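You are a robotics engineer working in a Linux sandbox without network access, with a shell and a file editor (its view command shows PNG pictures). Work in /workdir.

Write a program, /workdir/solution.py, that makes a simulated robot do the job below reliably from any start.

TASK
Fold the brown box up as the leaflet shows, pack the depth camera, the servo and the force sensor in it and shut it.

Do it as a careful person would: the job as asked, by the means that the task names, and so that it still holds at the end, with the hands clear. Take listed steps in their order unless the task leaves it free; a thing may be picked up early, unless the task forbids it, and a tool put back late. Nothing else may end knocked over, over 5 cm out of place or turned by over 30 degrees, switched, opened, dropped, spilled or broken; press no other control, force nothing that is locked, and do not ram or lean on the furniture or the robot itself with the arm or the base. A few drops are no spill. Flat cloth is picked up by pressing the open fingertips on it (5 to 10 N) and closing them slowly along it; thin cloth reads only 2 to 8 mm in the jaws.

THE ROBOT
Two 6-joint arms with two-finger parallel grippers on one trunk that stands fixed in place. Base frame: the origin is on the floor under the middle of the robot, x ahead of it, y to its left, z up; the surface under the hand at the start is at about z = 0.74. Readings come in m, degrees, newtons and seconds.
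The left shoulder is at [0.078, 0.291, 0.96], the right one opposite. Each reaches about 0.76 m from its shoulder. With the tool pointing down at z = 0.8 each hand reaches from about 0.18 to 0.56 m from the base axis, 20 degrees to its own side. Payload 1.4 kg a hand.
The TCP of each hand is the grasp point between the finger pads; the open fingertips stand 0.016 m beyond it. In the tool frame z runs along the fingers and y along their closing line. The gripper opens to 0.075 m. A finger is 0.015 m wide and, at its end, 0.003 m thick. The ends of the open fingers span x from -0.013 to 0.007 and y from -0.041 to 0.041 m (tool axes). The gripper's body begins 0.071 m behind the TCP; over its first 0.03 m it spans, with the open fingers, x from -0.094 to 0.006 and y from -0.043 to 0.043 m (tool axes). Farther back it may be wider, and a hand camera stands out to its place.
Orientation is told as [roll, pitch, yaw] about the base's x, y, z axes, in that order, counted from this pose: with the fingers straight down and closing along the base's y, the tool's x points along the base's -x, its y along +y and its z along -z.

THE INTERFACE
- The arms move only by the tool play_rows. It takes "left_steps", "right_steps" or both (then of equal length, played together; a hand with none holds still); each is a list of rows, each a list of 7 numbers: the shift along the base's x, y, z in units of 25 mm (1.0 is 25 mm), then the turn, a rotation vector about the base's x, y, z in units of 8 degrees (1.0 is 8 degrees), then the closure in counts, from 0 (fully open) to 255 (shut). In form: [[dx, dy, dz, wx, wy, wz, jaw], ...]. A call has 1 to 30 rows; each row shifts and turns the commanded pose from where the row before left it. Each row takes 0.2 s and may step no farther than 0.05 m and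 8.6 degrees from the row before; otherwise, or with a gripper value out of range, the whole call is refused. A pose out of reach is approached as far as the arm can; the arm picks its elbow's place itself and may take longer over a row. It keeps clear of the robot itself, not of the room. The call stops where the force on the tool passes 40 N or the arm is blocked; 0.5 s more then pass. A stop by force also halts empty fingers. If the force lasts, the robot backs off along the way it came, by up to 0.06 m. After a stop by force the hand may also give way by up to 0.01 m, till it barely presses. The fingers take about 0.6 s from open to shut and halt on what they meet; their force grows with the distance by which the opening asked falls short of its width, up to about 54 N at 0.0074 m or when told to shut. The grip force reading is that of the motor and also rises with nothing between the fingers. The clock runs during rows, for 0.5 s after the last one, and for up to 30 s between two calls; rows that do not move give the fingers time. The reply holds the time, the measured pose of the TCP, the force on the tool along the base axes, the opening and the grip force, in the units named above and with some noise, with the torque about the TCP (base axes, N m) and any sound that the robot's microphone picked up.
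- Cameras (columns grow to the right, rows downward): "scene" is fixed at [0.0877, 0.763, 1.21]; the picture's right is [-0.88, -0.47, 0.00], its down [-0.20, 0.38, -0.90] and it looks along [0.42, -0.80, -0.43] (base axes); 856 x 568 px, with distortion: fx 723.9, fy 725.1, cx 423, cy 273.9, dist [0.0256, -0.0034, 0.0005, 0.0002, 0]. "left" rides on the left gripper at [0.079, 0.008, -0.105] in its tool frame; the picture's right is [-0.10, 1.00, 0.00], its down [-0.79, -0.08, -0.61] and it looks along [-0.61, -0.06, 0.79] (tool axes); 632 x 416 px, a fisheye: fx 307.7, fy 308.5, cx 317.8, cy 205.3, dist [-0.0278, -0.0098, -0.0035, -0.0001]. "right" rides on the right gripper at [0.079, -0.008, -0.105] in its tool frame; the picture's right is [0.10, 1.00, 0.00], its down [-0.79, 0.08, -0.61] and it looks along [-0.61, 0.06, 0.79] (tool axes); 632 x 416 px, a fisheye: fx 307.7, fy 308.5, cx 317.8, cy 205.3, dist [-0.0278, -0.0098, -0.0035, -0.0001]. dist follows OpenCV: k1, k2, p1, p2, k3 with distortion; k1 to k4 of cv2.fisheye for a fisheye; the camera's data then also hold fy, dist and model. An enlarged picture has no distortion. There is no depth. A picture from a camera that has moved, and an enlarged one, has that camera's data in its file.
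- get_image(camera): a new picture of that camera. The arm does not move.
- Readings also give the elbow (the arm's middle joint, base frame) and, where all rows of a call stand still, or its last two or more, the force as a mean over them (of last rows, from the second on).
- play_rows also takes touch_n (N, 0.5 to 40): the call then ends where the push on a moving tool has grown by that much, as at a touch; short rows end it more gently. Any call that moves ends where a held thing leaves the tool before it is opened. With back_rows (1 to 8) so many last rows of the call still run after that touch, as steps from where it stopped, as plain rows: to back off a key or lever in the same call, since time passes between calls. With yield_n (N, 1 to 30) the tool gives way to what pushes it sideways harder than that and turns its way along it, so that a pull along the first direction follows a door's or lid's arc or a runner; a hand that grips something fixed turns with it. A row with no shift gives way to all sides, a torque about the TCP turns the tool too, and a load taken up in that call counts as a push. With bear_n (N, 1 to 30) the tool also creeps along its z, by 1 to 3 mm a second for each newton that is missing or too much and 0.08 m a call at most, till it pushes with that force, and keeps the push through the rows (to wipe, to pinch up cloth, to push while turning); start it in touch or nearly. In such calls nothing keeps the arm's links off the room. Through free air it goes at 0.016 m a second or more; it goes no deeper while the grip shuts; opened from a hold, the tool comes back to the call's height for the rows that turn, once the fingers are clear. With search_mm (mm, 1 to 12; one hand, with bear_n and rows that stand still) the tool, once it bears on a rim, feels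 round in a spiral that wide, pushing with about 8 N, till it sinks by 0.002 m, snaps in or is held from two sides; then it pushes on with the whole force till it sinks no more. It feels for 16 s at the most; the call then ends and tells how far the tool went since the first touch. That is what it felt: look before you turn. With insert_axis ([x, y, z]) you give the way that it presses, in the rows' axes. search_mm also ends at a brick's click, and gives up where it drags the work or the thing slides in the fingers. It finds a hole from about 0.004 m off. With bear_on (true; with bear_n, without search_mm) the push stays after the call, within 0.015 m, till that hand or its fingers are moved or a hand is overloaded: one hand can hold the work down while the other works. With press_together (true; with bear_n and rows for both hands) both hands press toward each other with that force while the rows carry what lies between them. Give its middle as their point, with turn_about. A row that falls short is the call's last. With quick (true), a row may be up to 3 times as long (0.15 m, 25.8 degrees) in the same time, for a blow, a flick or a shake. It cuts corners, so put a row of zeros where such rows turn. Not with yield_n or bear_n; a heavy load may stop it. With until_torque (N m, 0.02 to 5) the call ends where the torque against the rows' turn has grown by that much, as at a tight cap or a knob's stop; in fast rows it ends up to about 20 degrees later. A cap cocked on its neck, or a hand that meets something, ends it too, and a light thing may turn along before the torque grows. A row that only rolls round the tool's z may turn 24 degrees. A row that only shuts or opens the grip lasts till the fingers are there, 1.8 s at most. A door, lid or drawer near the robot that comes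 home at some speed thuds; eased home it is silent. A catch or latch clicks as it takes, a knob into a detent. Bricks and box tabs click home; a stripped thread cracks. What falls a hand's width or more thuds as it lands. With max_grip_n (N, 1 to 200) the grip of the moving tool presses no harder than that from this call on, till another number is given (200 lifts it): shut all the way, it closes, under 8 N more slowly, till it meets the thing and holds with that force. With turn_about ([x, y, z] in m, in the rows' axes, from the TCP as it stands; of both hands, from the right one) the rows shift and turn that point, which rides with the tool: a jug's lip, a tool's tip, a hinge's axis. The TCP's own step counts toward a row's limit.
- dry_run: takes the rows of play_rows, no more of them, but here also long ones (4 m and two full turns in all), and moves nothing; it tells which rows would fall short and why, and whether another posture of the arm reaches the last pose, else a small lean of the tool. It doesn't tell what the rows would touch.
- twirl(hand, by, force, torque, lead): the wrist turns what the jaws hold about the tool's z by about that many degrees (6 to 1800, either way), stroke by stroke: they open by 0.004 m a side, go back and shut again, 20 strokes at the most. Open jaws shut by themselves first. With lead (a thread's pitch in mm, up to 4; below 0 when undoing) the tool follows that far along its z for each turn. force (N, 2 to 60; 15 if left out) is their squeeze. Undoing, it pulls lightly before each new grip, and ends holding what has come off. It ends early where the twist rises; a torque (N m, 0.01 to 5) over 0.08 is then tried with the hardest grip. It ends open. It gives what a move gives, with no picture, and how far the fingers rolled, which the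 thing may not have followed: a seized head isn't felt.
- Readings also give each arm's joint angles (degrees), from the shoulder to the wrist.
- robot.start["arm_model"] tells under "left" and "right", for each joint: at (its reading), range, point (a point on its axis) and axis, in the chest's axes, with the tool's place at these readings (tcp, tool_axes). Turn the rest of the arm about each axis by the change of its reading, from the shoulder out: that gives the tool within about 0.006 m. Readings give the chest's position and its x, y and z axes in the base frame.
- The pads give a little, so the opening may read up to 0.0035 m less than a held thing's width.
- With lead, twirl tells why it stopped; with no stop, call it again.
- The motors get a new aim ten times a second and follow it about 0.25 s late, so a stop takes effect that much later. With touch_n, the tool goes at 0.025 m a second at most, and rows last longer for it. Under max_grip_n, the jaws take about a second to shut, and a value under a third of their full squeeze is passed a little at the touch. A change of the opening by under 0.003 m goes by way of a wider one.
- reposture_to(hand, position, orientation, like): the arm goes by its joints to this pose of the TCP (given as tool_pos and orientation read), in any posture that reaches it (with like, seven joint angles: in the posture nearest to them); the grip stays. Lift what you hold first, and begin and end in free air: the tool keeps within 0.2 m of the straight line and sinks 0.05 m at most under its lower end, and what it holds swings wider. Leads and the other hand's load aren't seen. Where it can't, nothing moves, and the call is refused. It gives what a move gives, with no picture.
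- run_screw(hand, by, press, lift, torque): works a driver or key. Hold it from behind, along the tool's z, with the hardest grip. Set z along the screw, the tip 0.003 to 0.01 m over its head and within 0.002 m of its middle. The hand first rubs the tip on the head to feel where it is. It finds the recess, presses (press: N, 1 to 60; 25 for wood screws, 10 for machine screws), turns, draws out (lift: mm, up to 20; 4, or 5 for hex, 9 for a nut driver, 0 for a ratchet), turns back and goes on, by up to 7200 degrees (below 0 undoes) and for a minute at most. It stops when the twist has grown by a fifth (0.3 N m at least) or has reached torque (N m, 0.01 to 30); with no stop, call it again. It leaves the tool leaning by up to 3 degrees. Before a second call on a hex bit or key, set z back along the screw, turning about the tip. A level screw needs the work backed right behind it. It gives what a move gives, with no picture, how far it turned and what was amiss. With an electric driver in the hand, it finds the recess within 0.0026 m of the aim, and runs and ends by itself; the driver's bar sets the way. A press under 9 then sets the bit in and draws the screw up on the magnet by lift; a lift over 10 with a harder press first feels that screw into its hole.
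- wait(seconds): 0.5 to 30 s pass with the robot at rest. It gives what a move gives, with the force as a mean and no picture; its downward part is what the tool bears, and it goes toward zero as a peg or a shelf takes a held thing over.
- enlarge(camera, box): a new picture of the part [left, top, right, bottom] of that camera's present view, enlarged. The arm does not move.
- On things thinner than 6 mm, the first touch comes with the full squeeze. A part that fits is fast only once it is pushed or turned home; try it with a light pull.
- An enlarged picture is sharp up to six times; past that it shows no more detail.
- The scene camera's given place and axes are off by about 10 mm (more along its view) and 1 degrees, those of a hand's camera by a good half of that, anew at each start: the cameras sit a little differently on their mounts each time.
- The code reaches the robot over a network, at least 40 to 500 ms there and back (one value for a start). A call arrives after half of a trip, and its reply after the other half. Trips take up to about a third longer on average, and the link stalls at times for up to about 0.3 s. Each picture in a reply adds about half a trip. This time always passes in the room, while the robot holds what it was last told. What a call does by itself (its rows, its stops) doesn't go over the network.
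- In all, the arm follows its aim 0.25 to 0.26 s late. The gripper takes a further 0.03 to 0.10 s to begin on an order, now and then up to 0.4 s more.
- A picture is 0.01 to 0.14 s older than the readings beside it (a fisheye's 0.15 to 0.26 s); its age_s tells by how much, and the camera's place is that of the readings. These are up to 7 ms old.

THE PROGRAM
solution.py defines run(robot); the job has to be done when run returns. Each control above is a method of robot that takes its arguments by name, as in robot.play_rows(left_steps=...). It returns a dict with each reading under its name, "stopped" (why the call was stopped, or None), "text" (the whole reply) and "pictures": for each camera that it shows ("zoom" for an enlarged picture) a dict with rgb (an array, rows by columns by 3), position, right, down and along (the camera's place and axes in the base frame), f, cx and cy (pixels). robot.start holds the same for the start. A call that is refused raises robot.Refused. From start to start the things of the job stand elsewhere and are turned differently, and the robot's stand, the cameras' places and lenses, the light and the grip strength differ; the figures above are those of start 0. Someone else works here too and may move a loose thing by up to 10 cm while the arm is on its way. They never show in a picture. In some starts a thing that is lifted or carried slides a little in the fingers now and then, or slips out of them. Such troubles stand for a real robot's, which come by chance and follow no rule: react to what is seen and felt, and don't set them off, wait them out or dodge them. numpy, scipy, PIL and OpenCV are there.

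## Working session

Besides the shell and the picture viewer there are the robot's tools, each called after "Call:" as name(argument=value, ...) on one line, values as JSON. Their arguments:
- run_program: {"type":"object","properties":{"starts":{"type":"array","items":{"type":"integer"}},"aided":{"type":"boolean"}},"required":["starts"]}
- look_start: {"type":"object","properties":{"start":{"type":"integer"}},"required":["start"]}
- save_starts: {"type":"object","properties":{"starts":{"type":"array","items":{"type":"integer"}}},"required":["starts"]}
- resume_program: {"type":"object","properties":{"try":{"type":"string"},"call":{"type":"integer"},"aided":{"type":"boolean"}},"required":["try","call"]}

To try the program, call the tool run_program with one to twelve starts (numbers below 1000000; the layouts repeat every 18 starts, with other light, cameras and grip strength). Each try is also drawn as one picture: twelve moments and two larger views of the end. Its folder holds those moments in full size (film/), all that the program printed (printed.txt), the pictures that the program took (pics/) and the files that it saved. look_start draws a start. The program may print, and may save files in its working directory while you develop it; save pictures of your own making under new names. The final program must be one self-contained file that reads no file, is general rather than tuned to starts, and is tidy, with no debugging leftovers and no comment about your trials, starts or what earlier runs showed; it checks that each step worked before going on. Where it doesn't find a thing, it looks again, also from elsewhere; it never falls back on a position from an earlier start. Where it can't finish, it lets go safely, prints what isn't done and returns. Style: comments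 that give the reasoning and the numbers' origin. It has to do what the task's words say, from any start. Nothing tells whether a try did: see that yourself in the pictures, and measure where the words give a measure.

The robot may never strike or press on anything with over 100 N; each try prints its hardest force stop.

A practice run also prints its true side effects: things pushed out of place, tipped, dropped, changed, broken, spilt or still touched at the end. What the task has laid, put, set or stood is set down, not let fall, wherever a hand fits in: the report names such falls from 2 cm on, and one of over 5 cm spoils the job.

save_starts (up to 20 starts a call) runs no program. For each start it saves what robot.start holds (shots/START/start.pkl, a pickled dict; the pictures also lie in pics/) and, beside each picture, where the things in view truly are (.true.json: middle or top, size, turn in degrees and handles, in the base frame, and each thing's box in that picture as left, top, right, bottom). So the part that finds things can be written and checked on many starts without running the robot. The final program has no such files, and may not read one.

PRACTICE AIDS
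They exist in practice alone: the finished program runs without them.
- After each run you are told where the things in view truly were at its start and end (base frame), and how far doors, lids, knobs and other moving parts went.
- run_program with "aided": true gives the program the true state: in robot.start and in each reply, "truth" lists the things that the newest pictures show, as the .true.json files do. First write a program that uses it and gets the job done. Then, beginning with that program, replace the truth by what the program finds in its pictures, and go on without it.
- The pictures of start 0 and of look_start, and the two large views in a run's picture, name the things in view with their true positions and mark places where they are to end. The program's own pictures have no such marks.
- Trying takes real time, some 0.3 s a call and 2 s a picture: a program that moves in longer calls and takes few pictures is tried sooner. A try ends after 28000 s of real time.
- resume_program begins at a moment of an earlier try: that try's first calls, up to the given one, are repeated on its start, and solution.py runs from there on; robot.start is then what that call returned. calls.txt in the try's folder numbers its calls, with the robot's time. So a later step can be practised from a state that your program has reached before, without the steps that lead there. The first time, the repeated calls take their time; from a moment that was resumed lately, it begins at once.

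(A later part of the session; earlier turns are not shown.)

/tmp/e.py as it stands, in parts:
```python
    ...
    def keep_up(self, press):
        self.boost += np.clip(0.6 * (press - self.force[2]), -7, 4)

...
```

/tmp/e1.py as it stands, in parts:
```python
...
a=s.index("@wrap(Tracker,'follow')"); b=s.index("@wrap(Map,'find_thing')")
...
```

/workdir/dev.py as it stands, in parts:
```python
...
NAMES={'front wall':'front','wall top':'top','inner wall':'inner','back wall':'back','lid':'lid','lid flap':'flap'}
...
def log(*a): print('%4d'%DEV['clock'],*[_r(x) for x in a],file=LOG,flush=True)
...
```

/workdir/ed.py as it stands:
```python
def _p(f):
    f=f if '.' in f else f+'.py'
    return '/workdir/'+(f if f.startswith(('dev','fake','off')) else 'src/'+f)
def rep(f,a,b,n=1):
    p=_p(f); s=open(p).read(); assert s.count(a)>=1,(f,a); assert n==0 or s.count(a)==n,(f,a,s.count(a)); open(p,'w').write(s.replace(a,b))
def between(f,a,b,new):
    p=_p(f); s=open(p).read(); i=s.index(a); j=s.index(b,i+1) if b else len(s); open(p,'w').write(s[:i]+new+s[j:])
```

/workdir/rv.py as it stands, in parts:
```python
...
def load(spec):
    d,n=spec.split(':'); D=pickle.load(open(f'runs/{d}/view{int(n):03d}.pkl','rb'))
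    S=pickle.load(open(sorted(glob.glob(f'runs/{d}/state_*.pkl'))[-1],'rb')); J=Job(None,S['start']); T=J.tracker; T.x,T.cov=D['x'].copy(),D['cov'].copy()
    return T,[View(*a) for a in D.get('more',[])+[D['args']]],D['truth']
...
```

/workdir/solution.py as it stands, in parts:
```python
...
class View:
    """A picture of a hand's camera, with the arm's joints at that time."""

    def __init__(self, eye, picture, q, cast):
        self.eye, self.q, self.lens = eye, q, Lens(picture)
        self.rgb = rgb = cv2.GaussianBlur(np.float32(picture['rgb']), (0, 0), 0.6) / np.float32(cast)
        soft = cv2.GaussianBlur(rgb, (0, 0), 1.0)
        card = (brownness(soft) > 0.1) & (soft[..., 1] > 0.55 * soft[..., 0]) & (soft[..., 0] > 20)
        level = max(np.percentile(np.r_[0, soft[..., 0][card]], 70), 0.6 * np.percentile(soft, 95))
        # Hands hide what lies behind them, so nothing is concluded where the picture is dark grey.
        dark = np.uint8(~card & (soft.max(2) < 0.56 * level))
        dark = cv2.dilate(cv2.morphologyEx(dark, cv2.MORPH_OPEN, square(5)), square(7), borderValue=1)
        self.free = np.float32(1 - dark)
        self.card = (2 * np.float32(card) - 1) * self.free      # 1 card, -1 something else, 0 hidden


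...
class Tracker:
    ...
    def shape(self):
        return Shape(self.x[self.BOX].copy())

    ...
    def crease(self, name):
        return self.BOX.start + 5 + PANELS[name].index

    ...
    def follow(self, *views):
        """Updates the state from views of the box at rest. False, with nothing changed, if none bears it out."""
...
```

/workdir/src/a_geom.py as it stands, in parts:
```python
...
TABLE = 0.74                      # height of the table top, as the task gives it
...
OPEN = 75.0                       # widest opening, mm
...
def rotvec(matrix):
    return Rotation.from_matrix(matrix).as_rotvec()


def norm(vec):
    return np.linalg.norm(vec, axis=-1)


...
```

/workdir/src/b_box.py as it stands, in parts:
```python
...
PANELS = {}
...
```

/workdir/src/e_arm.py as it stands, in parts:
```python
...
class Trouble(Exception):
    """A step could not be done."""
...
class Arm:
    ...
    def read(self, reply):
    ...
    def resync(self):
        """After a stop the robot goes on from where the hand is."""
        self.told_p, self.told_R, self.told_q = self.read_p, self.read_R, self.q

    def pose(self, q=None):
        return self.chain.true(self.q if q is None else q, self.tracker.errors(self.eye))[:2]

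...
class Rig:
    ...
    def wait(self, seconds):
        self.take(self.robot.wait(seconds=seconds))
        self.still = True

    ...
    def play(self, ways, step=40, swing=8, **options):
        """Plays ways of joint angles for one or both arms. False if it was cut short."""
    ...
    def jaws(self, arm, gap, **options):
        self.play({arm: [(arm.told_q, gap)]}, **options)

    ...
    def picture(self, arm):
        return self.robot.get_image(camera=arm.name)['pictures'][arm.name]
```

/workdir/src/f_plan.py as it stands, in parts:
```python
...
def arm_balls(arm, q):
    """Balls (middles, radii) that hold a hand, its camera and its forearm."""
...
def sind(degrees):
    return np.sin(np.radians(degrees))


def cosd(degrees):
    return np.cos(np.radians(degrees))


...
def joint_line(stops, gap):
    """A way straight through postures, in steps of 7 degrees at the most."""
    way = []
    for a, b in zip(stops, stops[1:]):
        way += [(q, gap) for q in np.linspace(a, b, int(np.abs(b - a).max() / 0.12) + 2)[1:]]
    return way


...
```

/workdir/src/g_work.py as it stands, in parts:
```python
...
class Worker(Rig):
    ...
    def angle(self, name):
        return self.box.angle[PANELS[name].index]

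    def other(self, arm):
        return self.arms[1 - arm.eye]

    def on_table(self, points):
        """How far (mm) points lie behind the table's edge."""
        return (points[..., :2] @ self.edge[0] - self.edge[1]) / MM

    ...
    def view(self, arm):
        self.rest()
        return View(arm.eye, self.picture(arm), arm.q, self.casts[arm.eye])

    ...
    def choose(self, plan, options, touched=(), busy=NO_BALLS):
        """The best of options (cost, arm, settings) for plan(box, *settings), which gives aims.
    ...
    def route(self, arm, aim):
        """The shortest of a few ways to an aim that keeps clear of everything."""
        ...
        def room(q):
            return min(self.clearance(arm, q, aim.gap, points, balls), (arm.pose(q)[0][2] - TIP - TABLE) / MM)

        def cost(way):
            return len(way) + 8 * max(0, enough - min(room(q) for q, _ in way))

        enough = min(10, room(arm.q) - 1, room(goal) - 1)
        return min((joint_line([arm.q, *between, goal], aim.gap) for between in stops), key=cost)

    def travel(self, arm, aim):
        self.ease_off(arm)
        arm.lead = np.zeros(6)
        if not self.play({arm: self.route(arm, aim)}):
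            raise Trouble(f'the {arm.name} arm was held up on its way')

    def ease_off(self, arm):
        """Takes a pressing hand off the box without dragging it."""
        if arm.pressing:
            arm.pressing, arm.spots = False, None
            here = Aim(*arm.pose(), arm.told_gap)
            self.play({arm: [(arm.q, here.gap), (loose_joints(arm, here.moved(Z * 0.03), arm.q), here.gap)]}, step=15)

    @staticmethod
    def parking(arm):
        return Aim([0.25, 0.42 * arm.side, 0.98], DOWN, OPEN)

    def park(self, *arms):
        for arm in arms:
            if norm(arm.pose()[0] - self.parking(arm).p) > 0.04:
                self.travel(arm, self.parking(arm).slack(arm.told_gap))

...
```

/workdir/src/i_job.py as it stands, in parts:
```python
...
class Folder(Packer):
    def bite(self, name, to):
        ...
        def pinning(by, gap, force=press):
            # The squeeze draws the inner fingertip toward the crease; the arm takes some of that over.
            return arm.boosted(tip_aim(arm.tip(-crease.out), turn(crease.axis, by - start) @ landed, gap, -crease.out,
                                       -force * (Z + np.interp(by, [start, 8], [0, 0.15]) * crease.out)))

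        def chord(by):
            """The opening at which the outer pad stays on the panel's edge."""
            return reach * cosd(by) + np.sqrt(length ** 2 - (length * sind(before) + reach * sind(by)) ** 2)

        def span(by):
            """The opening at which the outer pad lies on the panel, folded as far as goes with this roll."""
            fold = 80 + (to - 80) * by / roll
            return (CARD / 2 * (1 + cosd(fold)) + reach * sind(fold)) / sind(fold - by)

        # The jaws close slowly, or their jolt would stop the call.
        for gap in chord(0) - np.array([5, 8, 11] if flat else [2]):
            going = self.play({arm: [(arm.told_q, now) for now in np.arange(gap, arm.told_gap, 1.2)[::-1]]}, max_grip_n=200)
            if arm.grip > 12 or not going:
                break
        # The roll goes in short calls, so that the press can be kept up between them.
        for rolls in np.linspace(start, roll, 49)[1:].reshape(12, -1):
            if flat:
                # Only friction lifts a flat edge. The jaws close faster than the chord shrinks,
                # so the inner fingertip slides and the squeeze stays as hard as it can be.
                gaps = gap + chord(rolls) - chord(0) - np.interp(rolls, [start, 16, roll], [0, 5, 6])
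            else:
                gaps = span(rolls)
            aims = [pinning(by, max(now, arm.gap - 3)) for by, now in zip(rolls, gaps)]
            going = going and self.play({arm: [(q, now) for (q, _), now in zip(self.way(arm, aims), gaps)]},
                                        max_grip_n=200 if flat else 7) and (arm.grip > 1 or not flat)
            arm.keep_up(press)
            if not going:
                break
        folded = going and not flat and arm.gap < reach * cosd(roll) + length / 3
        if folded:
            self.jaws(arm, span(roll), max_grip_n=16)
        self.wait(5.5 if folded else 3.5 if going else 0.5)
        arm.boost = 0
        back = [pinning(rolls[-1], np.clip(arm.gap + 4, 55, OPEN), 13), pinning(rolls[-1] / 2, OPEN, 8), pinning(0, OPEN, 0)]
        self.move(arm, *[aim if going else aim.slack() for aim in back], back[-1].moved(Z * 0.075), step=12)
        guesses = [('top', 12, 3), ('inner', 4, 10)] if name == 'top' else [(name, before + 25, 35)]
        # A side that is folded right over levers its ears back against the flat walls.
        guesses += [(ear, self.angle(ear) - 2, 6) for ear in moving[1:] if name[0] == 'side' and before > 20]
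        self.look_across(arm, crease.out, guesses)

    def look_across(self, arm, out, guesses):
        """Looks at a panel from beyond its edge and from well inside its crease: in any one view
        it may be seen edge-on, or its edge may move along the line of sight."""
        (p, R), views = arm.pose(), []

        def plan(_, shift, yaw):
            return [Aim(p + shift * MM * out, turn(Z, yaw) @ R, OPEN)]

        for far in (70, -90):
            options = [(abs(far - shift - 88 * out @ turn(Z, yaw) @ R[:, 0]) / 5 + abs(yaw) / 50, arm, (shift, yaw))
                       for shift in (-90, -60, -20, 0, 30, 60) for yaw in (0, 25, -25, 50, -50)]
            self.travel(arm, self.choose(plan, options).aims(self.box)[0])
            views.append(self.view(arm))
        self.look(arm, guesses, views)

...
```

```bash
cd /workdir && for f in runs/061_start*/log.txt; do echo -n "$(basename $(dirname $f)): "; awk '/ROLL_OVER/{exit} /look/ && /!/' $f | awk '{s=$3":"; for(i=4;i<=NF;i++) if($i~/!/) s=s $i","; printf "%s ", s}'; echo; done; cat rv.py; cat /tmp/c1.txt /tmp/c2.txt
```

```text
061_start10: 31:s+=71/80!, 32:s+=73/80!, 34:s+=78/85!, 35:s+=78/85!, 37:s+=78/85!, 38:s+=78/85!, 40:s+=78/84!, 41:s+=78/84!, 43:s+=78/84!, 44:s+=79/84!, 46:s+=80/84!, 47:s+=80/84!, 52:be-=-5/0!, 53:be-=-4/0!, 69:to=12/1!,in=-2/13!, 70:to=12/1!,in=-2/13!, 72:to=12/1!,in=12/27!, 73:to=12/1!, 74:to=12/1!,in=13/27!, 76:to=15/1!,in=15/28!, 78:to=15/1!,in=14/28!, 80:in=11/21!, 
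061_start13: 55:s-=25/34!, 56:s-=25/34!, 58:be-=-5/0!, 59:be-=-3/0!, 61:be-=-3/0!, 62:be-=-4/0!, 63:be-=-4/0!, 
061_start14: 80:to=13/4!,in=0/12!, 81:to=13/4!, 82:to=13/4!,in=0/12!, 84:to=14/6!,in=5/14!, 86:to=15/6!,in=6/14!, 
061_start16: 
061_start17: 31:s+=24/28!, 32:s+=24/28!, 34:s+=68/78!, 35:s+=71/78!, 
061_start2: 37:s+=79/84!, 38:s+=79/84!, 40:s+=79/84!, 41:s+=79/84!, 43:s+=79/84!, 44:s+=79/84!, 46:s+=79/83!, 49:s-=17/26!, 50:s-=18/26!, 72:to=12/9!,in=-2/4!, 73:to=12/9!,in=-2/4!, 75:in=4/10!, 77:in=5/10!, 79:in=8/12!, 
061_start4: 61:s-=30/26!,fe-=-3/0!, 84:to=12/4!,in=-2/10!, 85:to=13/4!,in=-2/10!, 87:to=12/4!,in=10/21!, 88:to=12/4!, 89:to=12/4!,in=10/21!, 91:to=14/6!,in=13/23!, 93:to=14/6!,in=12/23!, 95:in=10/16!, 
061_start5: 68:to=12/1!,in=-6/10!, 69:to=12/1!,in=-6/10!, 71:to=13/1!,in=6/21!, 72:to=13/1!, 73:to=13/1!,in=6/21!, 75:to=14/1!,in=10/23!, 77:to=14/1!,in=10/23!, 79:to=47/35!,in=6/19!, 
061_start7: 75:to=12/1!,in=-14/-0!, 76:to=12/1!,in=-14/-0!, 81:to=12/20!,in=6/-1!, 82:to=13/20!, 83:to=12/20!,in=5/-1!, 85:to=14/22!,in=9/2!, 87:to=14/22!,in=8/1!, 89:in=6/2!, 
061_start9: 62:s-=15/22!, 86:to=13/4!,in=-2/10!, 87:to=13/4!,in=-2/10!,fe+=91/73!, 89:to=12/5!,in=14/24!,fe+=90/74!, 90:to=12/5!,in=14/24!,fe+=90/74!, 91:to=12/5!,in=14/24!,fe+=90/74!, 93:to=13/6!,in=15/25!, 95:to=14/6!,in=17/25!, 97:fr=40/35!,in=7/17!, 
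# rv.py RUN_startN:view ... : redo follow offline, draw to v/a.jpg
from off import *
def load(spec):
    d,n=spec.split(':'); D=pickle.load(open(f'runs/{d}/view{int(n):03d}.pkl','rb'))
    S=pickle.load(open(sorted(glob.glob(f'runs/{d}/state_*.pkl'))[-1],'rb')); J=Job(None,S['start']); T=J.tracker; T.x,T.cov=D['x'].copy(),D['cov'].copy()
    return T,[View(*a) for a in D.get('more',[])+[D['args']]],D['truth']
def errs(T,x,tr):
    S=Shape(x[T.BOX]); b=tr['brown box']
    return np.r_[(x[T.PLACE][:2]-b['centre'][:2])*1e3,(np.degrees(x[T.PLACE][2])-b['yaw']+180)%360-180].round(),['%s=%.0f/%.0f%s'%(n,S.angle[PANELS[n].index],tr[k]['now'],'?'*tr[k]['old']) for k,n in NAMES.items() if k in tr and abs(S.angle[PANELS[n].index]-tr[k]['now'])>2.5]
if __name__=='__main__':
    ims=[]
    for spec in sys.argv[1:]:
        T,vs,tr=load(spec); ok=T.follow(*vs); print(spec,ok,*errs(T,vs[-1].last[0],tr))
        for v in vs[-2:]:
            x,keep,found,outer=v.last; ims.append(draw(T,v,x,found,keep,spec+' %d/%d'%(found[outer].sum(),outer.sum())))
    sheet(ims,min(2,len(ims)))
0 0.21 [0.19 0.2  0.21]
0 0.47 [0.28 0.29 0.4 ]
```

```bash
cd /workdir && python3 rv.py 061_start10:31 061_start2:49; V=1 ./lg 061_start9 2000 150 | grep -E "fe\+|PUSH_EAR|BITE top|SQUARE" | cut -c1-150 | head -20
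```

```text
061_start10:31 True [ 2. -5. -0.] ["('side', 1)=71/80", "('back ear', 1)=2/-1"]
061_start2:49 True [ 0. -5.  0.] ["('side', -1)=17/26"]
 323   look 37 L 184/189,137/142 [412 67 177] [-5 5 0]  s+=25/25 fe+=-0/0 be+=1/0
 372   look 40 L 171/178,127/129 [420 66 177] [-5 5 1]  s+=38/38 fe+=1/0 be+=1/0
 410    . bite l [68 -46 5] [-7 0 25] g 22.5 6 s+=137 fe+=-4 be+=-4
 412    . bite l [68 -45 5] [-8 1 22] g 18.6 7 s+=139 fe+=-9 be+=-9
 413    . bite l [68 -45 5] [-6 1 22] g 18.2 5 fe+=-12 be+=-12
 423    . bite l [97 -45 74] [1 0 -3] g 75.1 0 s+=84 fe+=1 be+=1
 430   look 43 L 197/205,115/117 [419 67 176] [-5 5 0]  s+=83/84 fe+=-0/1 be+=1/1
 750 PUSH_EAR [back ear 1] 153
 793 PUSH_EAR [back ear 1] 156
 821 PUSH_EAR [back ear -1] 153
 869 PUSH_EAR [front ear 1] 153
 907    . push_ear l [54 -26 14] [2 1 -2] g 35.9 0 s+=80 fe+=156
 915    . push_ear l [31 -60 67] [1 -1 -2] g 35.9 0 fe+=91
 916   look 78 L 121/125 [411 62 180] [-6 6 0]  s+=80/79 fe+=91/91
 916 PUSH_EAR [front ear -1] 153
 966 SQUARE_SIDE [side -1]
 985 BITE top 100
1049 BITE top 100
1052    . travel l [32 -138 18] [4 -2 -2] g 75.1 0 fe+=72
1053   look 87 L 186/189 [413 63 180] [-4 4 0]  to=13/4! in=-2/10! fe+=91/73!
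```

View /workdir/v/a.jpg

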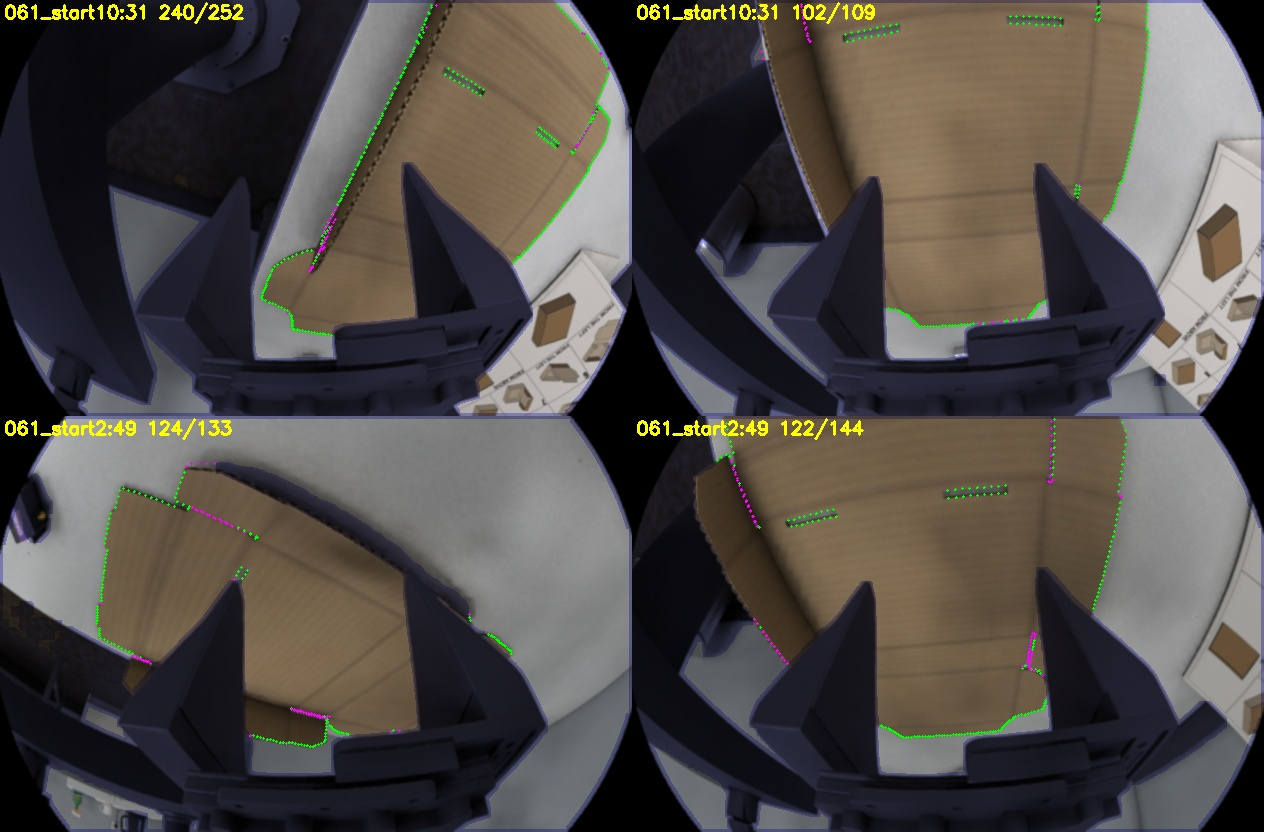

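```bash
cd /workdir && cat off.py | head -30; cat rall.py; grep -n "unhidden" src/*.py | cut -c1-170; cat /tmp/c1.txt /tmp/c2.txt; V=1 FROM=1030 TO=1056 ./lg 061_start9 30 150
```

```text
# offline helpers
import pickle,sys,time,glob,json
for f in sorted(glob.glob('/workdir/src/*.py')): exec(compile(open(f).read(),f,'exec'))
np.set_printoptions(precision=2,suppress=True,linewidth=200)
NAMES={'front wall':'front','wall top':'top','inner wall':'inner','back wall':'back','lid':'lid','lid flap':'flap'}
for _s,_n in ((1,'right'),(-1,'left')):
    for _a,_b in (('side','side'),('front ear','front ear'),('back ear','back ear'),('lid wing','wing')): NAMES[_n+' '+_a]=(_b,_s)
def true_state(T):
    b=T['brown box']; x=np.zeros(5+len(PANELS)); x[:2]=b['centre'][:2]; x[5]=np.radians(b['yaw'])
    for k,n in NAMES.items():
        if k in T: x[5+PANELS[n].index]=np.radians(T[k]['now'])
    return x
def draw(T,v,x,found=None,keep0=None,text=''):
    im=np.uint8(np.clip(v.rgb[...,::-1]*(1-.3*(1-v.free[...,None])*[0,1,1]),0,255)).copy(); keep,at=T.expect(v,x)[:2]
    ok=set(keep0[found]) if found is not None else set()
    for k,p in zip(keep,at): cv2.circle(im,tuple(np.int32(p*4)),4,(0,255,0) if k in ok else (255,0,255),-1,shift=2)
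    cv2.putText(im,text,(4,18),0,.6,(0,255,255),2); return im
def sheet(ims,cols=3,f='v/a.jpg',w=None):
    ims=[cv2.resize(i,(w,w*i.shape[0]//i.shape[1]),interpolation=cv2.INTER_AREA) if w else i for i in ims]
    while len(ims)%cols: ims.append(ims[0]*0)
    cv2.imwrite(f,np.vstack([np.hstack(ims[i:i+cols]) for i in range(0,len(ims),cols)]))
# rall.py RUNGLOB [every] : redo all follows offline, list failures/large errors
from rv import *
n=bad=0
for f in sorted(glob.glob(f'runs/{sys.argv[1]}/view*.pkl'))[::int((sys.argv[2:] or [1])[0])]:
    spec=f.split('/')[1]+':'+f[-7:-4]
    if 'more' not in pickle.load(open(f,'rb')) or int(f[-7:-4])<=16: continue
    T,vs,tr=load(spec); ok=T.follow(*vs); e,a=errs(T,T.x if ok else vs[-1].last[0],tr); n+=1
    a=[x for x in a if not x.endswith('?') and not x.startswith(('top','inner')) and abs(eval(x.split('=')[1].replace('/','-(')+')'))>4]
    if not ok or a or abs(e[:2]).max()>25: bad+=1; print(spec,ok,['%d/%d'%(v.last[2][v.last[3]].sum(),v.last[3].sum()) for v in vs][:3],e,*a[:4])
print(n,bad)
src/c_track.py:80:        self.chains, self.mounts, self.unhidden, self.fixed = chains, mounts, {}, {}
src/c_track.py:146:        self.unhidden[eye] = np.float32(cv2.erode(np.uint8(bright > 0.55 * np.percentile(bright, 75)), square(9)))
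src/d_room.py:52:        self.unhidden = [tracker.unhidden.get(view.eye) for view in views]
src/d_room.py:70:        return self.share([colour_mask(view, colour) for view in self.views], self.unhidden, height)
src/d_room.py:122:        light = self.share([view.rgb[..., 0] / np.percentile(view.rgb, 95) for view in self.views], self.unhidden, 0)
0 0.21 [0.19 0.2  0.21]
1 0.4 [0.28 0.32 0.33]
0 0.47 [0.28 0.29 0.4 ]
1 0.27 [0.22 0.23 0.23]
061_start9/log.txt
1031    . bite l [22 -128 12] [1 8 23] g 55.4 9 in=20
1032    . bite l [22 -127 13] [1 8 25] g 54.6 6 in=24
1034    . bite l [22 -126 14] [2 8 24] g 53.1 8 in=27
1042    . bite l [21 -141 74] [0 0 -2] g 75.1 0 to=4 in=10
1042   use look_across left [30 -25] [1.5 37.7 56.3] 0s
1044    . travel l [29 -175 68] [5 -2 -2] g 75.1 0 
1045   use look_across left [-90 0] [0.4 30.7 23.8] 0s
1047    . travel l [26 -52 71] [-4 2 0] g 75.1 0 
1049   look 86 L 221/231,261/287 [412 64 180] [-4 5 0]  to=13/4! in=-2/10!
1049 BITE top 100
1049   use bite left [1 10 -18] [10.5 29.2 6.2] 0s
1052    . travel l [32 -138 18] [4 -2 -2] g 75.1 0 fe+=72
1053   look 87 L 186/189 [413 63 180] [-4 4 0]  to=13/4! in=-2/10! fe+=91/73!
1054    . settle l [16 -132 24] [-2 -1 -0] g 75.1 0 
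```

```bash
cd /workdir && python3 - <<'E'
from ed import *
rep('c_track','''    """A picture of a hand's camera, with the arm's joints at that time."""

    def __init__(self, eye, picture, q, cast):''','''    """A picture of a hand's camera, with the arm's joints at that time. clear: where no hand can be."""

    def __init__(self, eye, picture, q, cast, clear=0):''')
rep('c_track','self.free = np.float32(1 - dark)','self.free = np.float32(1 - dark * (1 - clear))')
E
cat > rb.py <<'E'
# rb.py RUNGLOB : two-view looks after bites, with and without the clear mask
from rv import *
import re
for f in sorted(glob.glob(f'runs/{sys.argv[1]}/log.txt')):
    act=None; out=[]
    for l in open(f):
        w=l.split()
        if w[1].isupper() and w[1]!='TEXT': act=l
        if w[1]=='look' and act and 'BITE' in act and 'top' not in act and ',' in w[4]:
            m=re.search(r'BITE \[?(\w+) (-?1\])?',act); name=(m.group(1),int(m.group(2)[:-1])) if m.group(2) else m.group(1)
            T,vs,tr=load(f.split('/')[1]+':'+w[2]); vs=[View(v.eye,*a[1:4],T.unhidden[v.eye]) for v,a in zip(vs,load.args)]; ok=T.follow(*vs)
            t=tr[[k for k,n in NAMES.items() if n==name][0]]; a=T.shape().angle[PANELS[name].index]
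            out.append('%s:%.0f/%.0f%s'%(w[2],a,t['now'],'F'*(not ok)) if abs(a-t['now'])>2 or not ok else '.')
    print(f.split('/')[1],*out,flush=True)
E
python3 - <<'E'
s=open('/workdir/rv.py').read()
s=s.replace("    return T,[View","    T.unhidden={e:np.float32(m if m.shape[1]>200 else np.unpackbits(m,axis=1)) for e,m in S['unhidden'].items()}; load.args=D.get('more',[])+[D['args']]\n    return T,[View")
open('/workdir/rv.py','w').write(s)
E
time python3 rb.py '061_start*';  cat /tmp/c1.txt /tmp/c2.txt
```

```text
061_start10 . . . 34:78/85 . . . . . .
061_start13 . . . . . . . . 55:36/34 .
061_start14 . . . . . . . . . . . .
061_start16
061_start17 . . . .
061_start2 . . . . 37:79/84 . . 46:17/20 . . .
061_start4 . . . . . . . . . . 61:30/26 . .
061_start5 . . . 37:74/79 . . . .
061_start7 . . . . . . . . . . .
061_start9 . . . . . . . . 52:29/25 . .
0 0.21 [0.19 0.2  0.21]
1 0.4 [0.28 0.32 0.33]
2 0.28 [0.18 0.21 0.21]
3 0.21 [0.18 0.18 0.19]
4 0.19 [0.18 0.18 0.18]
5 0.14 [0.13 0.13 0.13]
0 0.47 [0.28 0.29 0.4 ]
1 0.27 [0.22 0.23 0.23]
2 0.17 [0.15 0.17 0.17]
3 0.3 [0.26 0.28 0.28]
4 0.73 [0.42 0.47 0.48]
5 0.56 [0.38 0.4  0.4 ]
real	4m32.174s
user	3m13.178s
sys	0m0.930s
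```

```bash
cd /workdir && cat src/h_carry.py
```

```text
# ---------------------------------------------------------------- moving the things and the blank
def laid(points, place):
    """2-D points of the flat blank, or of a thing, when it lies at place (x, y, yaw)."""
    return points[:, :2] @ rot(Z * place[2])[:2, :2].T + place[:2]


class Packer(Worker):
    GRIP = 30          # N: ample for things of 0.1 kg, and gentle on them

    def work_place(self):
        """Where the blank is best worked on: straight across the robot, where both arms reach all
        its creases, as far as the table's edge and the leaflet allow."""
        now = self.tracker.x[Tracker.PLACE]
        ideal = np.array([0.41, -0.07 * np.sign(np.cos(now[2])), np.rint(now[2] / np.pi) * np.pi])
        borne = np.array(mirrored([(92, -120), (92, 69), (87, 242)])) * MM       # what is pressed on
        foot = self.leaflet[self.leaflet[:, 2] < TABLE + 0.01, :2]

        def cost(off):
            room = norm(laid(RIM_AT, ideal + off)[:, None] - foot).min(initial=1) / MM
            return (((off / [0.03, 0.06, 0.25]) ** 2).sum() + max(0, 30 - room) / 3
                    + max(0, 12 - self.on_table(laid(borne, ideal + off)).min()) / 3)

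        return ideal + min(np.mgrid[-0.05:0.11:17j, -0.14:0.14:15j, -0.8:0.8:21j].reshape(3, -1).T, key=cost)

    def drag_way(self):
        """The blank's places on its way to the work place. It is drawn off the leaflet before it turns."""
        now, part = self.tracker.x[Tracker.PLACE], np.linspace(0, 1, 9)[:, None]
        return now + (self.place - now) * part ** [0.7 if self.place[0] < now[0] else 1.3, 1, 1.2]

    def off_place(self):
        """How far (mm) the box's ends are from where they are to be."""
        ends = np.array([(0, -0.1), (0, 0.2)])
        return norm(laid(ends, self.place) - laid(ends, self.tracker.x[Tracker.PLACE])).max() / MM

    def drag(self):
        """Slides the box to its work place under the fingertips of both hands, which grip the
        card about three times as well as the card grips the table."""
        press, box, ways = 15, self.box, {}
        spots = np.array([(0, -95 if self.angle('front') < 5 else 0), (0, 180)]) * MM
        places = self.drag_way()
        for arm, spot in zip(self.roles(), spots):
            path = np.array([[*laid(spot[None], place)[0], box.t[0][2] + CARD * MM] for place in places])
            turns = np.degrees(places[:, 2] - places[4, 2])

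            def plan(_, yaw, lean):
                return [tip_aim(at, turn(Z, by) @ leaning(arm, path[4], yaw, lean), 0) for at, by in zip(path, turns)]

            options = [(0.1 * abs(lean - 15) + 0.02 * abs(yaw), arm, (yaw, lean))
                       for yaw in (0, 45, -45, 90, -90) for lean in (0, 15, 25, 35)]
            ways[arm] = self.choose(plan, options).aims(box)
        self.park(self.roles()[0])
        for arm in self.roles()[::-1]:
            self.travel(arm, ways[arm][0].moved(Z * 0.05))
        self.look(arm)
        if norm(self.box.t[0] - box.t[0]) > 0.015:
            return
        for arm, aims in ways.items():
            arm.pressing = True
            self.bear(arm, aims[0].pushing(-press * Z))
        # The hands are soft sideways: each is told a pull, which grows as long as it lags.
        pulls, starts = {arm: 0.45 * press for arm in ways}, {arm: arm.tip() for arm in ways}
        for k in np.minimum(range(1, len(places) + 2), len(places) - 1):
            ahead = {arm: unit(aims[k].at - aims[k - 1].at) for arm, aims in ways.items()}
            self.play({arm: self.way(arm, [arm.bearing(aims[k].pushing(pulls[arm] * ahead[arm] - press * Z))])
                       for arm, aims in ways.items()}, step=8)
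            for arm, aims in ways.items():
                lag = (aims[k].at - aims[0].at - arm.tip() + starts[arm]) @ ahead[arm] / MM + 4
                pulls[arm] = np.clip(pulls[arm] + 0.15 * lag, 0, 0.85 * press)
                arm.keep_up(press)
        self.play({arm: [(arm.q, 0)] + self.way(arm, [Aim(*arm.pose(), 0).moved(Z * 0.06)]) for arm in ways}, step=15)
        for arm in ways:
            arm.pressing = False
            self.look(arm)

    def roles(self):
        """The arm on the side of the front wall, and the one on the side of the lid."""
        return self.arms if self.box.R[0][1, 1] < 0 else self.arms[::-1]

    def in_the_way(self, name, at):
        """Whether a thing at a point would be swept by the blank, or hinder the fingers round it."""
        room = np.array([norm(laid(EDGE_AT, place) - at[:2]).min() for place in self.drag_way()]) / MM - THINGS[name][0][0]
        return room[-1] < 35 or room[1:].min() < min(15, room[0]) or inside(
            laid(np.array(mirrored([(90, -160), (90, 270)])) * MM, self.place), at[:2])

    def set_aside(self, name):
        """Puts a thing on the nearest free spot that is within easy reach."""
        at = self.things[name]
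        others = np.vstack([self.leaflet[:, :2]] + [place[:2] for other, place in self.things.items() if other != name])
        foot, spots = self.arms[int(at[1] < 0)].chain.point[0][:2], []
        for spot in sorted(np.mgrid[0.28:0.55:0.02, -0.5:0.51:0.02].reshape(2, -1).T, key=lambda spot: norm(spot - at[:2])):
            if (len(spots) < 3 and norm(spot - foot) < 0.44 and self.on_table(spot) > 60
                    and norm(others - spot).min(initial=1) > 0.095
                    and not any(self.in_the_way(name, spot + off) for off in ring(15)[::12])):
                spots.append(spot)
        turns = np.radians([0, 40, -40, 80, -80])
        self.carry(name, [(abs(by), lambda box, spot=spot, by=by: np.r_[spot, box.t[0][2], self.things[name][2] + by])
                          for spot in spots for by in turns])

    def pack(self, name):
        """The camera lies along the back wall, the other two side by side before it: that leaves
        room for the fingers round each, and for the wings and the flap along the walls."""
        box = self.box
        if name == 'depth camera':
            u, v = 0, 33
        else:
            across = {other: box.local(np.r_[place[:2], TABLE])[0] for other, place in self.things.items()}
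            mate = ({'servo', 'force sensor'} - {name}).pop()
            u, v = np.copysign(39, -across[mate] if self.packed(mate) else across[name] - across.get(mate, 0)), -13
        turns = np.radians(range(0, 360, 45 if name == 'force sensor' else 180))
        try:
            self.carry(name, [(0, lambda box, by=by: np.r_[box.point('base', [u, v, CARD]), box.state[5] + by]) for by in turns])
        except OutOfReach:
            self.set_aside(name)

    def packed(self, name):
        """Whether a thing was last seen inside the walls, clear of the wings' and the flap's way."""
        return name in self.things and (np.abs(self.box.local(thing_points(name, self.things[name]))[:, :2] - [0, 2]) < [80, 56]).all()

    def see_thing(self, view, name, near):
        """Notes where a view shows a thing, sought within 14 cm of a point."""
        place = Map(self.tracker, [view], near[:2], (0.14, 0.14), 2 * MM).find_thing(name)
        if place is None:
            self.things.pop(name, None)
            raise Trouble(f'the {name} is not where it was expected')
        self.things[name] = place

    def carry(self, name, goals):
        """Picks a thing up and sets it down at one of goals: (cost, function of the box that gives x, y, z, yaw)."""
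        (long, wide), rough = THINGS[name][0], self.things[name]

        def plan(box, yaw, pitch, goal):
            place, to = self.things[name], goal(box)
            own = rough[2] + (place[2] - rough[2] + np.pi / 2) % np.pi - np.pi / 2
            R = facing(rot(Z * own) @ turn(Z, yaw) @ Y, 1, 0, pitch)
            low = (6 + 6 * sind(abs(pitch))) * MM          # the fingertips stay above any card
            take = tip_aim(np.r_[place[:2], box.t[0][2] + low], R, min(OPEN, 2 * wide + 26))
            leave = tip_aim(to[:3] + Z * low, rot(Z * (to[3] - own)) @ R, 2 * wide + 9)
            return [take.slack(OPEN).moved(-R[:, 2] * 0.07), take, leave.moved(Z * 0.055), leave]

        yaws = [(0, yaw) for yaw in range(0, 360, 30)] if long == wide else [
            (0.4 * abs(off), side + off) for side in (0, 180) for off in (0, 15, -15)]
        if name == 'servo':
            yaws += [(cost + 12, yaw + 90) for cost, yaw in yaws]
        arm = self.arms[int(rough[1] < 0)]
        action = self.choose(plan, [(cost + extra + 0.15 * abs(pitch), arm, (yaw, pitch, goal)) for cost, yaw in yaws
                                    for pitch in (0, 15, 30, 40, 47, -15, -30) for extra, goal in goals], [name])
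        self.park(self.other(arm))
        self.travel(arm, action.aims(self.box)[0])
        view = self.view(arm)
        self.see_thing(view, name, rough)
        if norm(self.things[name][:2] - rough[:2]) > 0.025:
            return
        hover, take, over, leave = action.aims(self.box)
        way = self.carry_way(arm, name, take, leave)
        self.settle(arm, hover, 1.5)
        if not self.move(arm, take, step=10, touch_n=15):
            self.move(arm, hover)
            raise Trouble(f'the fingers met something on their way to the {name}')
        self.jaws(arm, 0, max_grip_n=self.GRIP)
        held = 1.2 * wide < arm.gap < 62 and self.play({arm: way}, step=20) and arm.gap > 1.2 * wide
        if held:
            # The box may have been moved meanwhile; if it can't be seen past the thing, it is taken to be where it was.
            self.tracker.loosen()
            self.tracker.follow(self.view(arm))
            over, leave = action.aims(self.box)[2:]
            self.settle(arm, leave.slack(0).moved(Z * (arm.pose()[0][2] - leave.p[2])), 1.5)
            self.move(arm, leave.slack(0).moved(-Z * 2 * MM), step=10, touch_n=12)
        elif arm.gap > 1.2 * wide:
            self.move(arm, Aim(*arm.pose(), 0).moved(Z * (take.p[2] - arm.pose()[0][2])), step=10, touch_n=12)
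        here = Aim(*arm.pose(), min(OPEN, arm.gap + 11))
        self.jaws(arm, here.gap)
        self.play({arm: [(loose_joints(arm, here.moved(Z * up), arm.q), gap)
                         for up, gap in ((0.025, here.gap), (0.05, here.gap), (0.09, OPEN))]}, step=15)
        view = self.view(arm)
        self.tracker.loosen()
        self.tracker.follow(view)
        self.see_thing(view, name, here.p)

    def carry_way(self, arm, name, take, leave):
        """A way for a held thing that stays as low as it can and over the table, in case it
        slips: straight, or round either end of the raised lid."""
        box, points, balls = self.box, self.obstacles([name]), arm_balls(self.other(arm), self.other(arm).q)
        first = arm.joints(take, home_joints(arm, take))
        reach = np.array(THINGS[name][0]) * MM + 0.012
        own = rot(Z * self.things[name][2])
        whole = np.degrees(rotvec(leave.R @ take.R.T)[2])
        # Beside the lid the hand is narrowest with its jaws closing across the box.
        narrow = np.degrees(box.state[5] - np.arctan2(take.R[1, 1], take.R[0, 1]))
        narrow = (narrow - whole / 2 + 90) % 180 - 90 + whole / 2
        start, end = box.local(take.at)[1], box.local(leave.at)[1]
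        best = np.inf, None
        for u in (0, 150, -150):
            corners = [np.r_[box.point('base', [u, v, 0])[:2], narrow] for v in (min(start, 200), end) if u]
            corners = [np.r_[take.at[:2], 0], *corners, np.r_[leave.at[:2], whole]]
            stops = [corners[0]] + [stop for a, b in zip(corners, corners[1:])
                                    for stop in np.linspace(a, b, int(norm((b - a) / [0.02, 0.02, 12])) + 2)[1:]]
            q, lifts, aims, cost = first, [], [], 0
            for x, y, by in stops:
                aims.append(tip_aim(np.array([x, y, take.at[2]]), turn(Z, by) @ take.R, leave.gap))
                under = (np.abs((points - aims[-1].at) @ turn(Z, by) @ own)[:, :2] < reach).all(1)
                lift = points[under, 2].max(initial=TABLE + 4 * MM) - TABLE + 0.01
                for lift in np.arange(lift, lift + 0.2, 0.02):
                    q = loose_joints(arm, aims[-1].moved(Z * lift), q)
                    if self.clearance(arm, q, leave.gap, points, balls) > 3:
                        break
                lifts.append(lift)
                cost += 0.02 + lift + 0.3 * (self.on_table(np.array([x, y])) < 15)
            if cost < best[0]:
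                best = cost, [aim.moved(Z * max(lifts[max(0, k - 1):k + 2])) for k, aim in enumerate(aims)]
        way = [(first + arm.lead, 0)]
        for aim in best[1]:
            way.append((loose_joints(arm, aim, way[-1][0]), 0))
        return way
```

```bash
cd /workdir && FROM=1090 ./sm 061_start2 | cut -c1-700; grep -h "TEXT" runs/061_start*/log.txt | grep -v "limit at 40" | cut -c1-150 | awk '{$1="";print}' | sed 's/[0-9.]\+/N/g' | sort | uniq -c | sort -rn | head; grep -B6 -E "limit at (4[4-9]|[5-9].)" runs/061_start*/log.txt | cut -c6-130 | head -40
```

```text
== 061_start2 <1096 out of reach> 
  1096 TROUBLE roll_over Trouble('the left arm was held up on its way') [look_across travel]
 | 1096 recover fr=25/24 in=14/12 s+=81/79? fe+=92/89! be+=92/88! s-=86/84 fe-=92/90 be-=91/90 | 1125 roll_over be+=91/88! <1206 out of reach> 
  1206 TROUBLE roll_over Trouble('the left arm was held up on its way') [look_across travel]
 | 1206 recover fr=25/21! to=51/90! in=55/12! fe+=88/89? be+=87/88 s-=83/81? fe-=88/90 <1207 out of reach> | 1239 drag to=50/90! in=55/12! <1279 limit at 59 N> <1282 limit at 40 N> <1285 out of reach> <1286 limit at 40 N> <1289 out of reach> <1290 out of reach> <1291 blocked> <1293 out of reach> <1296 out of reach> 
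  1299 TROUBLE drag Trouble('the box is not as it was expected') [look]
 | 1299 recover to=51/90! in=55/12! be+=90/87 be-=92/90? <1300 out of reach> <1301 out of reach> 
  1331 EXC roll the inner wall over Trouble('it did not work') [run:2123 inner_wall:2008 step:1964]

     31  TEXT None [right hand out of reach, approached as far as the arm can: row N (row N: the arm would meet the other arm; short by N m and N de
     16  TEXT None [left hand out of reach, approached as far as the arm can: row N (row N: the arm would meet the other arm; short by N m and N deg
     12  TEXT stopped in row N (right hand): the force on the tool passed its limit at N N (the readings are from after the stop); the commanded pose is
      5  TEXT None [the right forearm leant on something, up to N N]
      4  TEXT stopped in row N (left hand): the arm was blocked (hand on something outside); the commanded pose is now the measured one []
      3  TEXT None [the left forearm leant on something, up to N N]
      3  TEXT None [right hand out of reach, approached as far as the arm can: row N (row N: the arm would meet the other arm; short by N m and N
      3  TEXT None [left hand out of reach, approached as far as the arm can: row N (row N: the arm would meet the other arm; short by N m and N degr
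      2  TEXT stopped in row N (left hand): the force on the tool passed its limit at N N (the readings are from after the stop); the commanded pose is n
      1  TEXT stopped in row N (left hand): the force on the tool passed its limit at N N (the readings are from after the stop) (forearm on the other ar
061_start10/log.txt-1284    . travel l [1 -0 53] [-5 5 -0] g 0.2 38 
061_start10/log.txt-1285   look 92 L 139/185 [416 1 182] [3 -5 -1]  in=59/27!
061_start10/log.txt-1288    . bear l [4 -3 3] [-1 0 3] g 0.2 39 
061_start10/log.txt-1289    . bear l [3 -1 1] [-6 6 5] g 0.2 38 
061_start10/log.txt-1290    . bear l [3 -2 0] [-5 4 9] g 0.2 39 
061_start10/log.txt-1291    . bear l [4 -2 -1] [2 -4 16] g 0.2 38 
061_start10/log.txt:1293 TEXT stopped in row 5 (right hand): the force on the tool passed its limit at 63 N (the readings are

061_start10/log.txt-1303 TEXT stopped in row 2 (left hand): the arm was blocked (hand on something outside); the commanded po
061_start10/log.txt-1303    . drag l [12 -45 0] [2 -2 9] g 0.2 39 r [22 185 2] [0 -2 6] g 0 0 
061_start10/log.txt-1306 TEXT None [right hand out of reach, approached as far as the arm can: row 11 (row 11: the arm would 
061_start10/log.txt-1306    . drag l [15 -51 -6] [-3 -7 28] g 0.2 39 r [12 95 9] [-3 -1 2] g 0 0 
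061_start10/log.txt-1307 TEXT None [right hand out of reach, approached as far as the arm can: row 1 (row 1: the arm would me
061_start10/log.txt-1307    . drag l [15 -52 -7] [-0 -11 30] g 0.2 39 r [11 94 10] [-0 -1 1] g 0 0 
061_start10/log.txt:1309 TEXT stopped in row 4 (left hand): the force on the tool passed its limit at 46 N (the readings are 

061_start14/log.txt-1262    . travel l [3 -1 53] [-6 6 -0] g 0.3 45 
061_start14/log.txt-1263   look 100 L 153/179 [412 9 180] [-2 3 1]  in=82/24! fe-=96/93!
061_start14/log.txt-1265    . bear l [4 -1 5] [0 0 2] g 0.3 44 
061_start14/log.txt-1266    . bear l [3 -0 2] [0 1 4] g 0.3 45 
061_start14/log.txt-1267    . bear l [3 -0 1] [2 -5 11] g 0.3 45 
061_start14/log.txt-1268    . bear l [4 1 0] [-4 3 13] g 0.3 45 
061_start14/log.txt:1270 TEXT stopped in row 5 (right hand): the force on the tool passed its limit at 59 N (the readings are

061_start2/log.txt-1272    . travel l [-1 -4 57] [-6 6 -1] g 0 45 
061_start2/log.txt-1273   look 106 L 133/169 [406 -12 188] [1 -3 0]  fr=24/21! in=55/12!
061_start2/log.txt-1275    . bear l [4 -4 3] [0 1 2] g 0 45 
061_start2/log.txt-1275    . bear l [3 -4 1] [-3 4 4] g 0 44 
061_start2/log.txt-1276    . bear l [3 -3 1] [-6 6 8] g 0 44 
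061_start2/log.txt-1277    . bear l [4 -3 -0] [4 -2 16] g 0 44 
061_start2/log.txt:1279 TEXT stopped in row 5 (right hand): the force on the tool passed its limit at 59 N (the readings are 

061_start4/log.txt-1338    . travel r [33 219 22] [3 2 -2] g 0 38 
061_start4/log.txt-1343    . travel l [6 -6 53] [-5 3 0] g 0 42 
061_start4/log.txt-1344   look 107 L 138/215 FAIL [416 -11 186] [-12 -3 -0]  to=50/80! in=55/22! fe+=94/89! fe-=95/88!
061_start4/log.txt-1344 TROUBLE drag Trouble('the box is not as it was expected') [look]
061_start4/log.txt-1344 RECOVER
061_start4/log.txt-1346    . ease_off l [6 -4 79] [-0 -1 -3] g 0 42 
061_start4/log.txt:1347 TEXT stopped in row 5 (right hand): the force on the tool passed its limit at 48 N (the readings are 
```

```bash
cd /workdir && python3 - <<'E'
from ed import *
between('i_job',"        # The jaws close slowly, or their jolt","        arm.boost = 0\n        back =",'''        # The jaws close slowly, or their jolt would stop the call.
        for gap in chord(0) - np.array([5, 8, 11] if flat else [1.5, 4.5]):
            going = self.play({arm: [(arm.told_q, now) for now in np.arange(gap, arm.told_gap, 1.2)[::-1]]}, max_grip_n=200)
            if arm.grip > (12 if flat else 1.5) or not going:
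                break
        # The roll goes in short calls, so that press and squeeze can be kept up between them.
        rolled = start
        for rolls in np.linspace(start, roll, 49)[1:].reshape(12, -1):
            # Till the panel stands at 40 degrees to the jaws' line its edge sticks to the pad, and only the
            # roll lifts it: more squeeze would just slide the inner fingertip. A flat edge needs the most.
            steep = length * sind(before) + reach * sind(rolled) > length * sind(40)
            squeeze = np.interp(rolled, [12, 22], [17, 8]) if flat else np.interp(rolled, [0, roll], [7, 3])
            tighter = np.clip((squeeze - arm.grip) / JAW_STIFFNESS, -1, 0.7) * np.linspace(0.25, 1, 4)
            gaps = span(rolls) if steep else arm.told_gap + chord(rolls) - chord(max(0, rolled)) - tighter
            aims = [pinning(by, max(now, arm.gap - 3)) for by, now in zip(rolls, gaps)]
            going = going and self.play({arm: [(q, now) for (q, _), now in zip(self.way(arm, aims), gaps)]},
                                        max_grip_n=7 if steep else 200) and (arm.grip > 1 or not flat)
            rolled = rolls[-1]
            arm.keep_up(press)
            if not going:
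                break
        self.wait(3 if going else 0.5)
        if going and steep and arm.gap < reach * cosd(roll) + length / 3:
            self.jaws(arm, span(roll), max_grip_n=16)
            self.wait(4)
''')
rep('i_job',"back = [pinning(rolls[-1], np.clip(arm.gap + 4, 55, OPEN), 13), pinning(rolls[-1] / 2, OPEN, 8)","back = [pinning(rolled, np.clip(arm.gap + 4, 55, OPEN), 13), pinning(rolled / 2, OPEN, 8)")
rep('i_job',"arm.told_gap + chord(rolls) - chord(max(0, rolled)) - tighter","arm.told_gap + chord(rolls) - chord(rolled) - tighter")
rep('i_job',"[0, 0.15]) * crease.out","[0, 0.12]) * crease.out")
rep('i_job',"""            self.travel(arm, self.choose(plan, options).aims(self.box)[0])""","""            self.travel(arm, self.choose(plan, options, busy=self.other_balls(arm, 0.015)).aims(self.box)[0])""")
rep('g_work','''    def on_table(self''','''    def other_balls(self, arm, extra=0.0):
        middles, radii = arm_balls(self.other(arm), self.other(arm).q)
        return middles, radii + extra

    def on_table(self''')
rep('g_work','arm_balls(self.other(arm), self.other(arm).q)\n        stops','self.other_balls(arm)\n        stops')
rep('h_carry','arm_balls(self.other(arm), self.other(arm).q)','self.other_balls(arm)')
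rep('g_work','''        return View(arm.eye, self.picture(arm), arm.q, self.casts[arm.eye])''','''        alone = arm.gap > OPEN - 3 and self.parked(self.other(arm))
        return View(arm.eye, self.picture(arm), arm.q, self.casts[arm.eye], alone * self.tracker.unhidden[arm.eye])''')
rep('g_work','''    def park(self, *arms):
        for arm in arms:
            if norm(arm.pose()[0] - self.parking(arm).p) > 0.04:''','''    def parked(self, arm):
        return norm(arm.pose()[0] - self.parking(arm).p) < 0.04

    def park(self, *arms):
        for arm in arms:
            if not self.parked(arm):''')
between('g_work','        def cost(way):\n            return len(way)','    def ease_off','''        def cost(way):
            # Near the box the steps are short, so that no thin wall fits between two of them.
            postures = [arm.q]
            for q, _ in way:
                low = min(arm.pose(end)[0][2] for end in (postures[-1], q)) < points[:, 2].max(initial=TABLE) + 0.04
                postures += list(np.linspace(postures[-1], q, 5 if low else 2)[1:])
            return len(way) + 8 * max(0, enough - min(map(room, postures[1:])))

        enough, best = min(10, room(arm.q) - 1, room(goal) - 1), (np.inf, None)
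        for way in sorted((joint_line([arm.q, *between, goal], aim.gap) for between in stops), key=len):
            if len(way) < best[0]:
                best = min(best, (cost(way), way), key=lambda rated: rated[0])
        return best[1]

    def travel(self, arm, aim):
        self.ease_off(arm)
        arm.lead = np.zeros(6)
        for _ in range(2):
            if not self.play({arm: self.route(arm, aim)}):
                break
            # Rows are steps from the robot's command, which can't be read. In free air it is where the hand is.
            if norm(arm.read_p - arm.told_p) < 0.014 and norm(rotvec(arm.read_R @ arm.told_R.T)) < 0.07:
                return
            arm.resync()
        raise Trouble(f'the {arm.name} arm was held up on its way')

''')
E
grep -n "OPEN\b.*=\|^TIP\|^CARD\|^TABLE" src/a_geom.py src/b_box.py | head; tail -n 17 /tmp/c1.txt /tmp/c2.txt
```

```text
src/a_geom.py:5:TABLE = 0.74                      # height of the table top, as the task gives it
src/a_geom.py:9:TIP = 0.016                       # the fingertips stand this far beyond the TCP
src/a_geom.py:10:OPEN = 75.0                       # widest opening, mm
src/b_box.py:6:CARD = 3.0
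==> /tmp/c1.txt <==
0 0.21 [0.19 0.2  0.21]
1 0.4 [0.28 0.32 0.33]
2 0.28 [0.18 0.21 0.21]
3 0.21 [0.18 0.18 0.19]
4 0.19 [0.18 0.18 0.18]
5 0.14 [0.13 0.13 0.13]
6 0.2 [0.14 0.17 0.2 ]

==> /tmp/c2.txt <==
0 0.47 [0.28 0.29 0.4 ]
1 0.27 [0.22 0.23 0.23]
2 0.17 [0.15 0.17 0.17]
3 0.3 [0.26 0.28 0.28]
4 0.73 [0.42 0.47 0.48]
5 0.56 [0.38 0.4  0.4 ]
6 0.18 [0.15 0.15 0.15]
```

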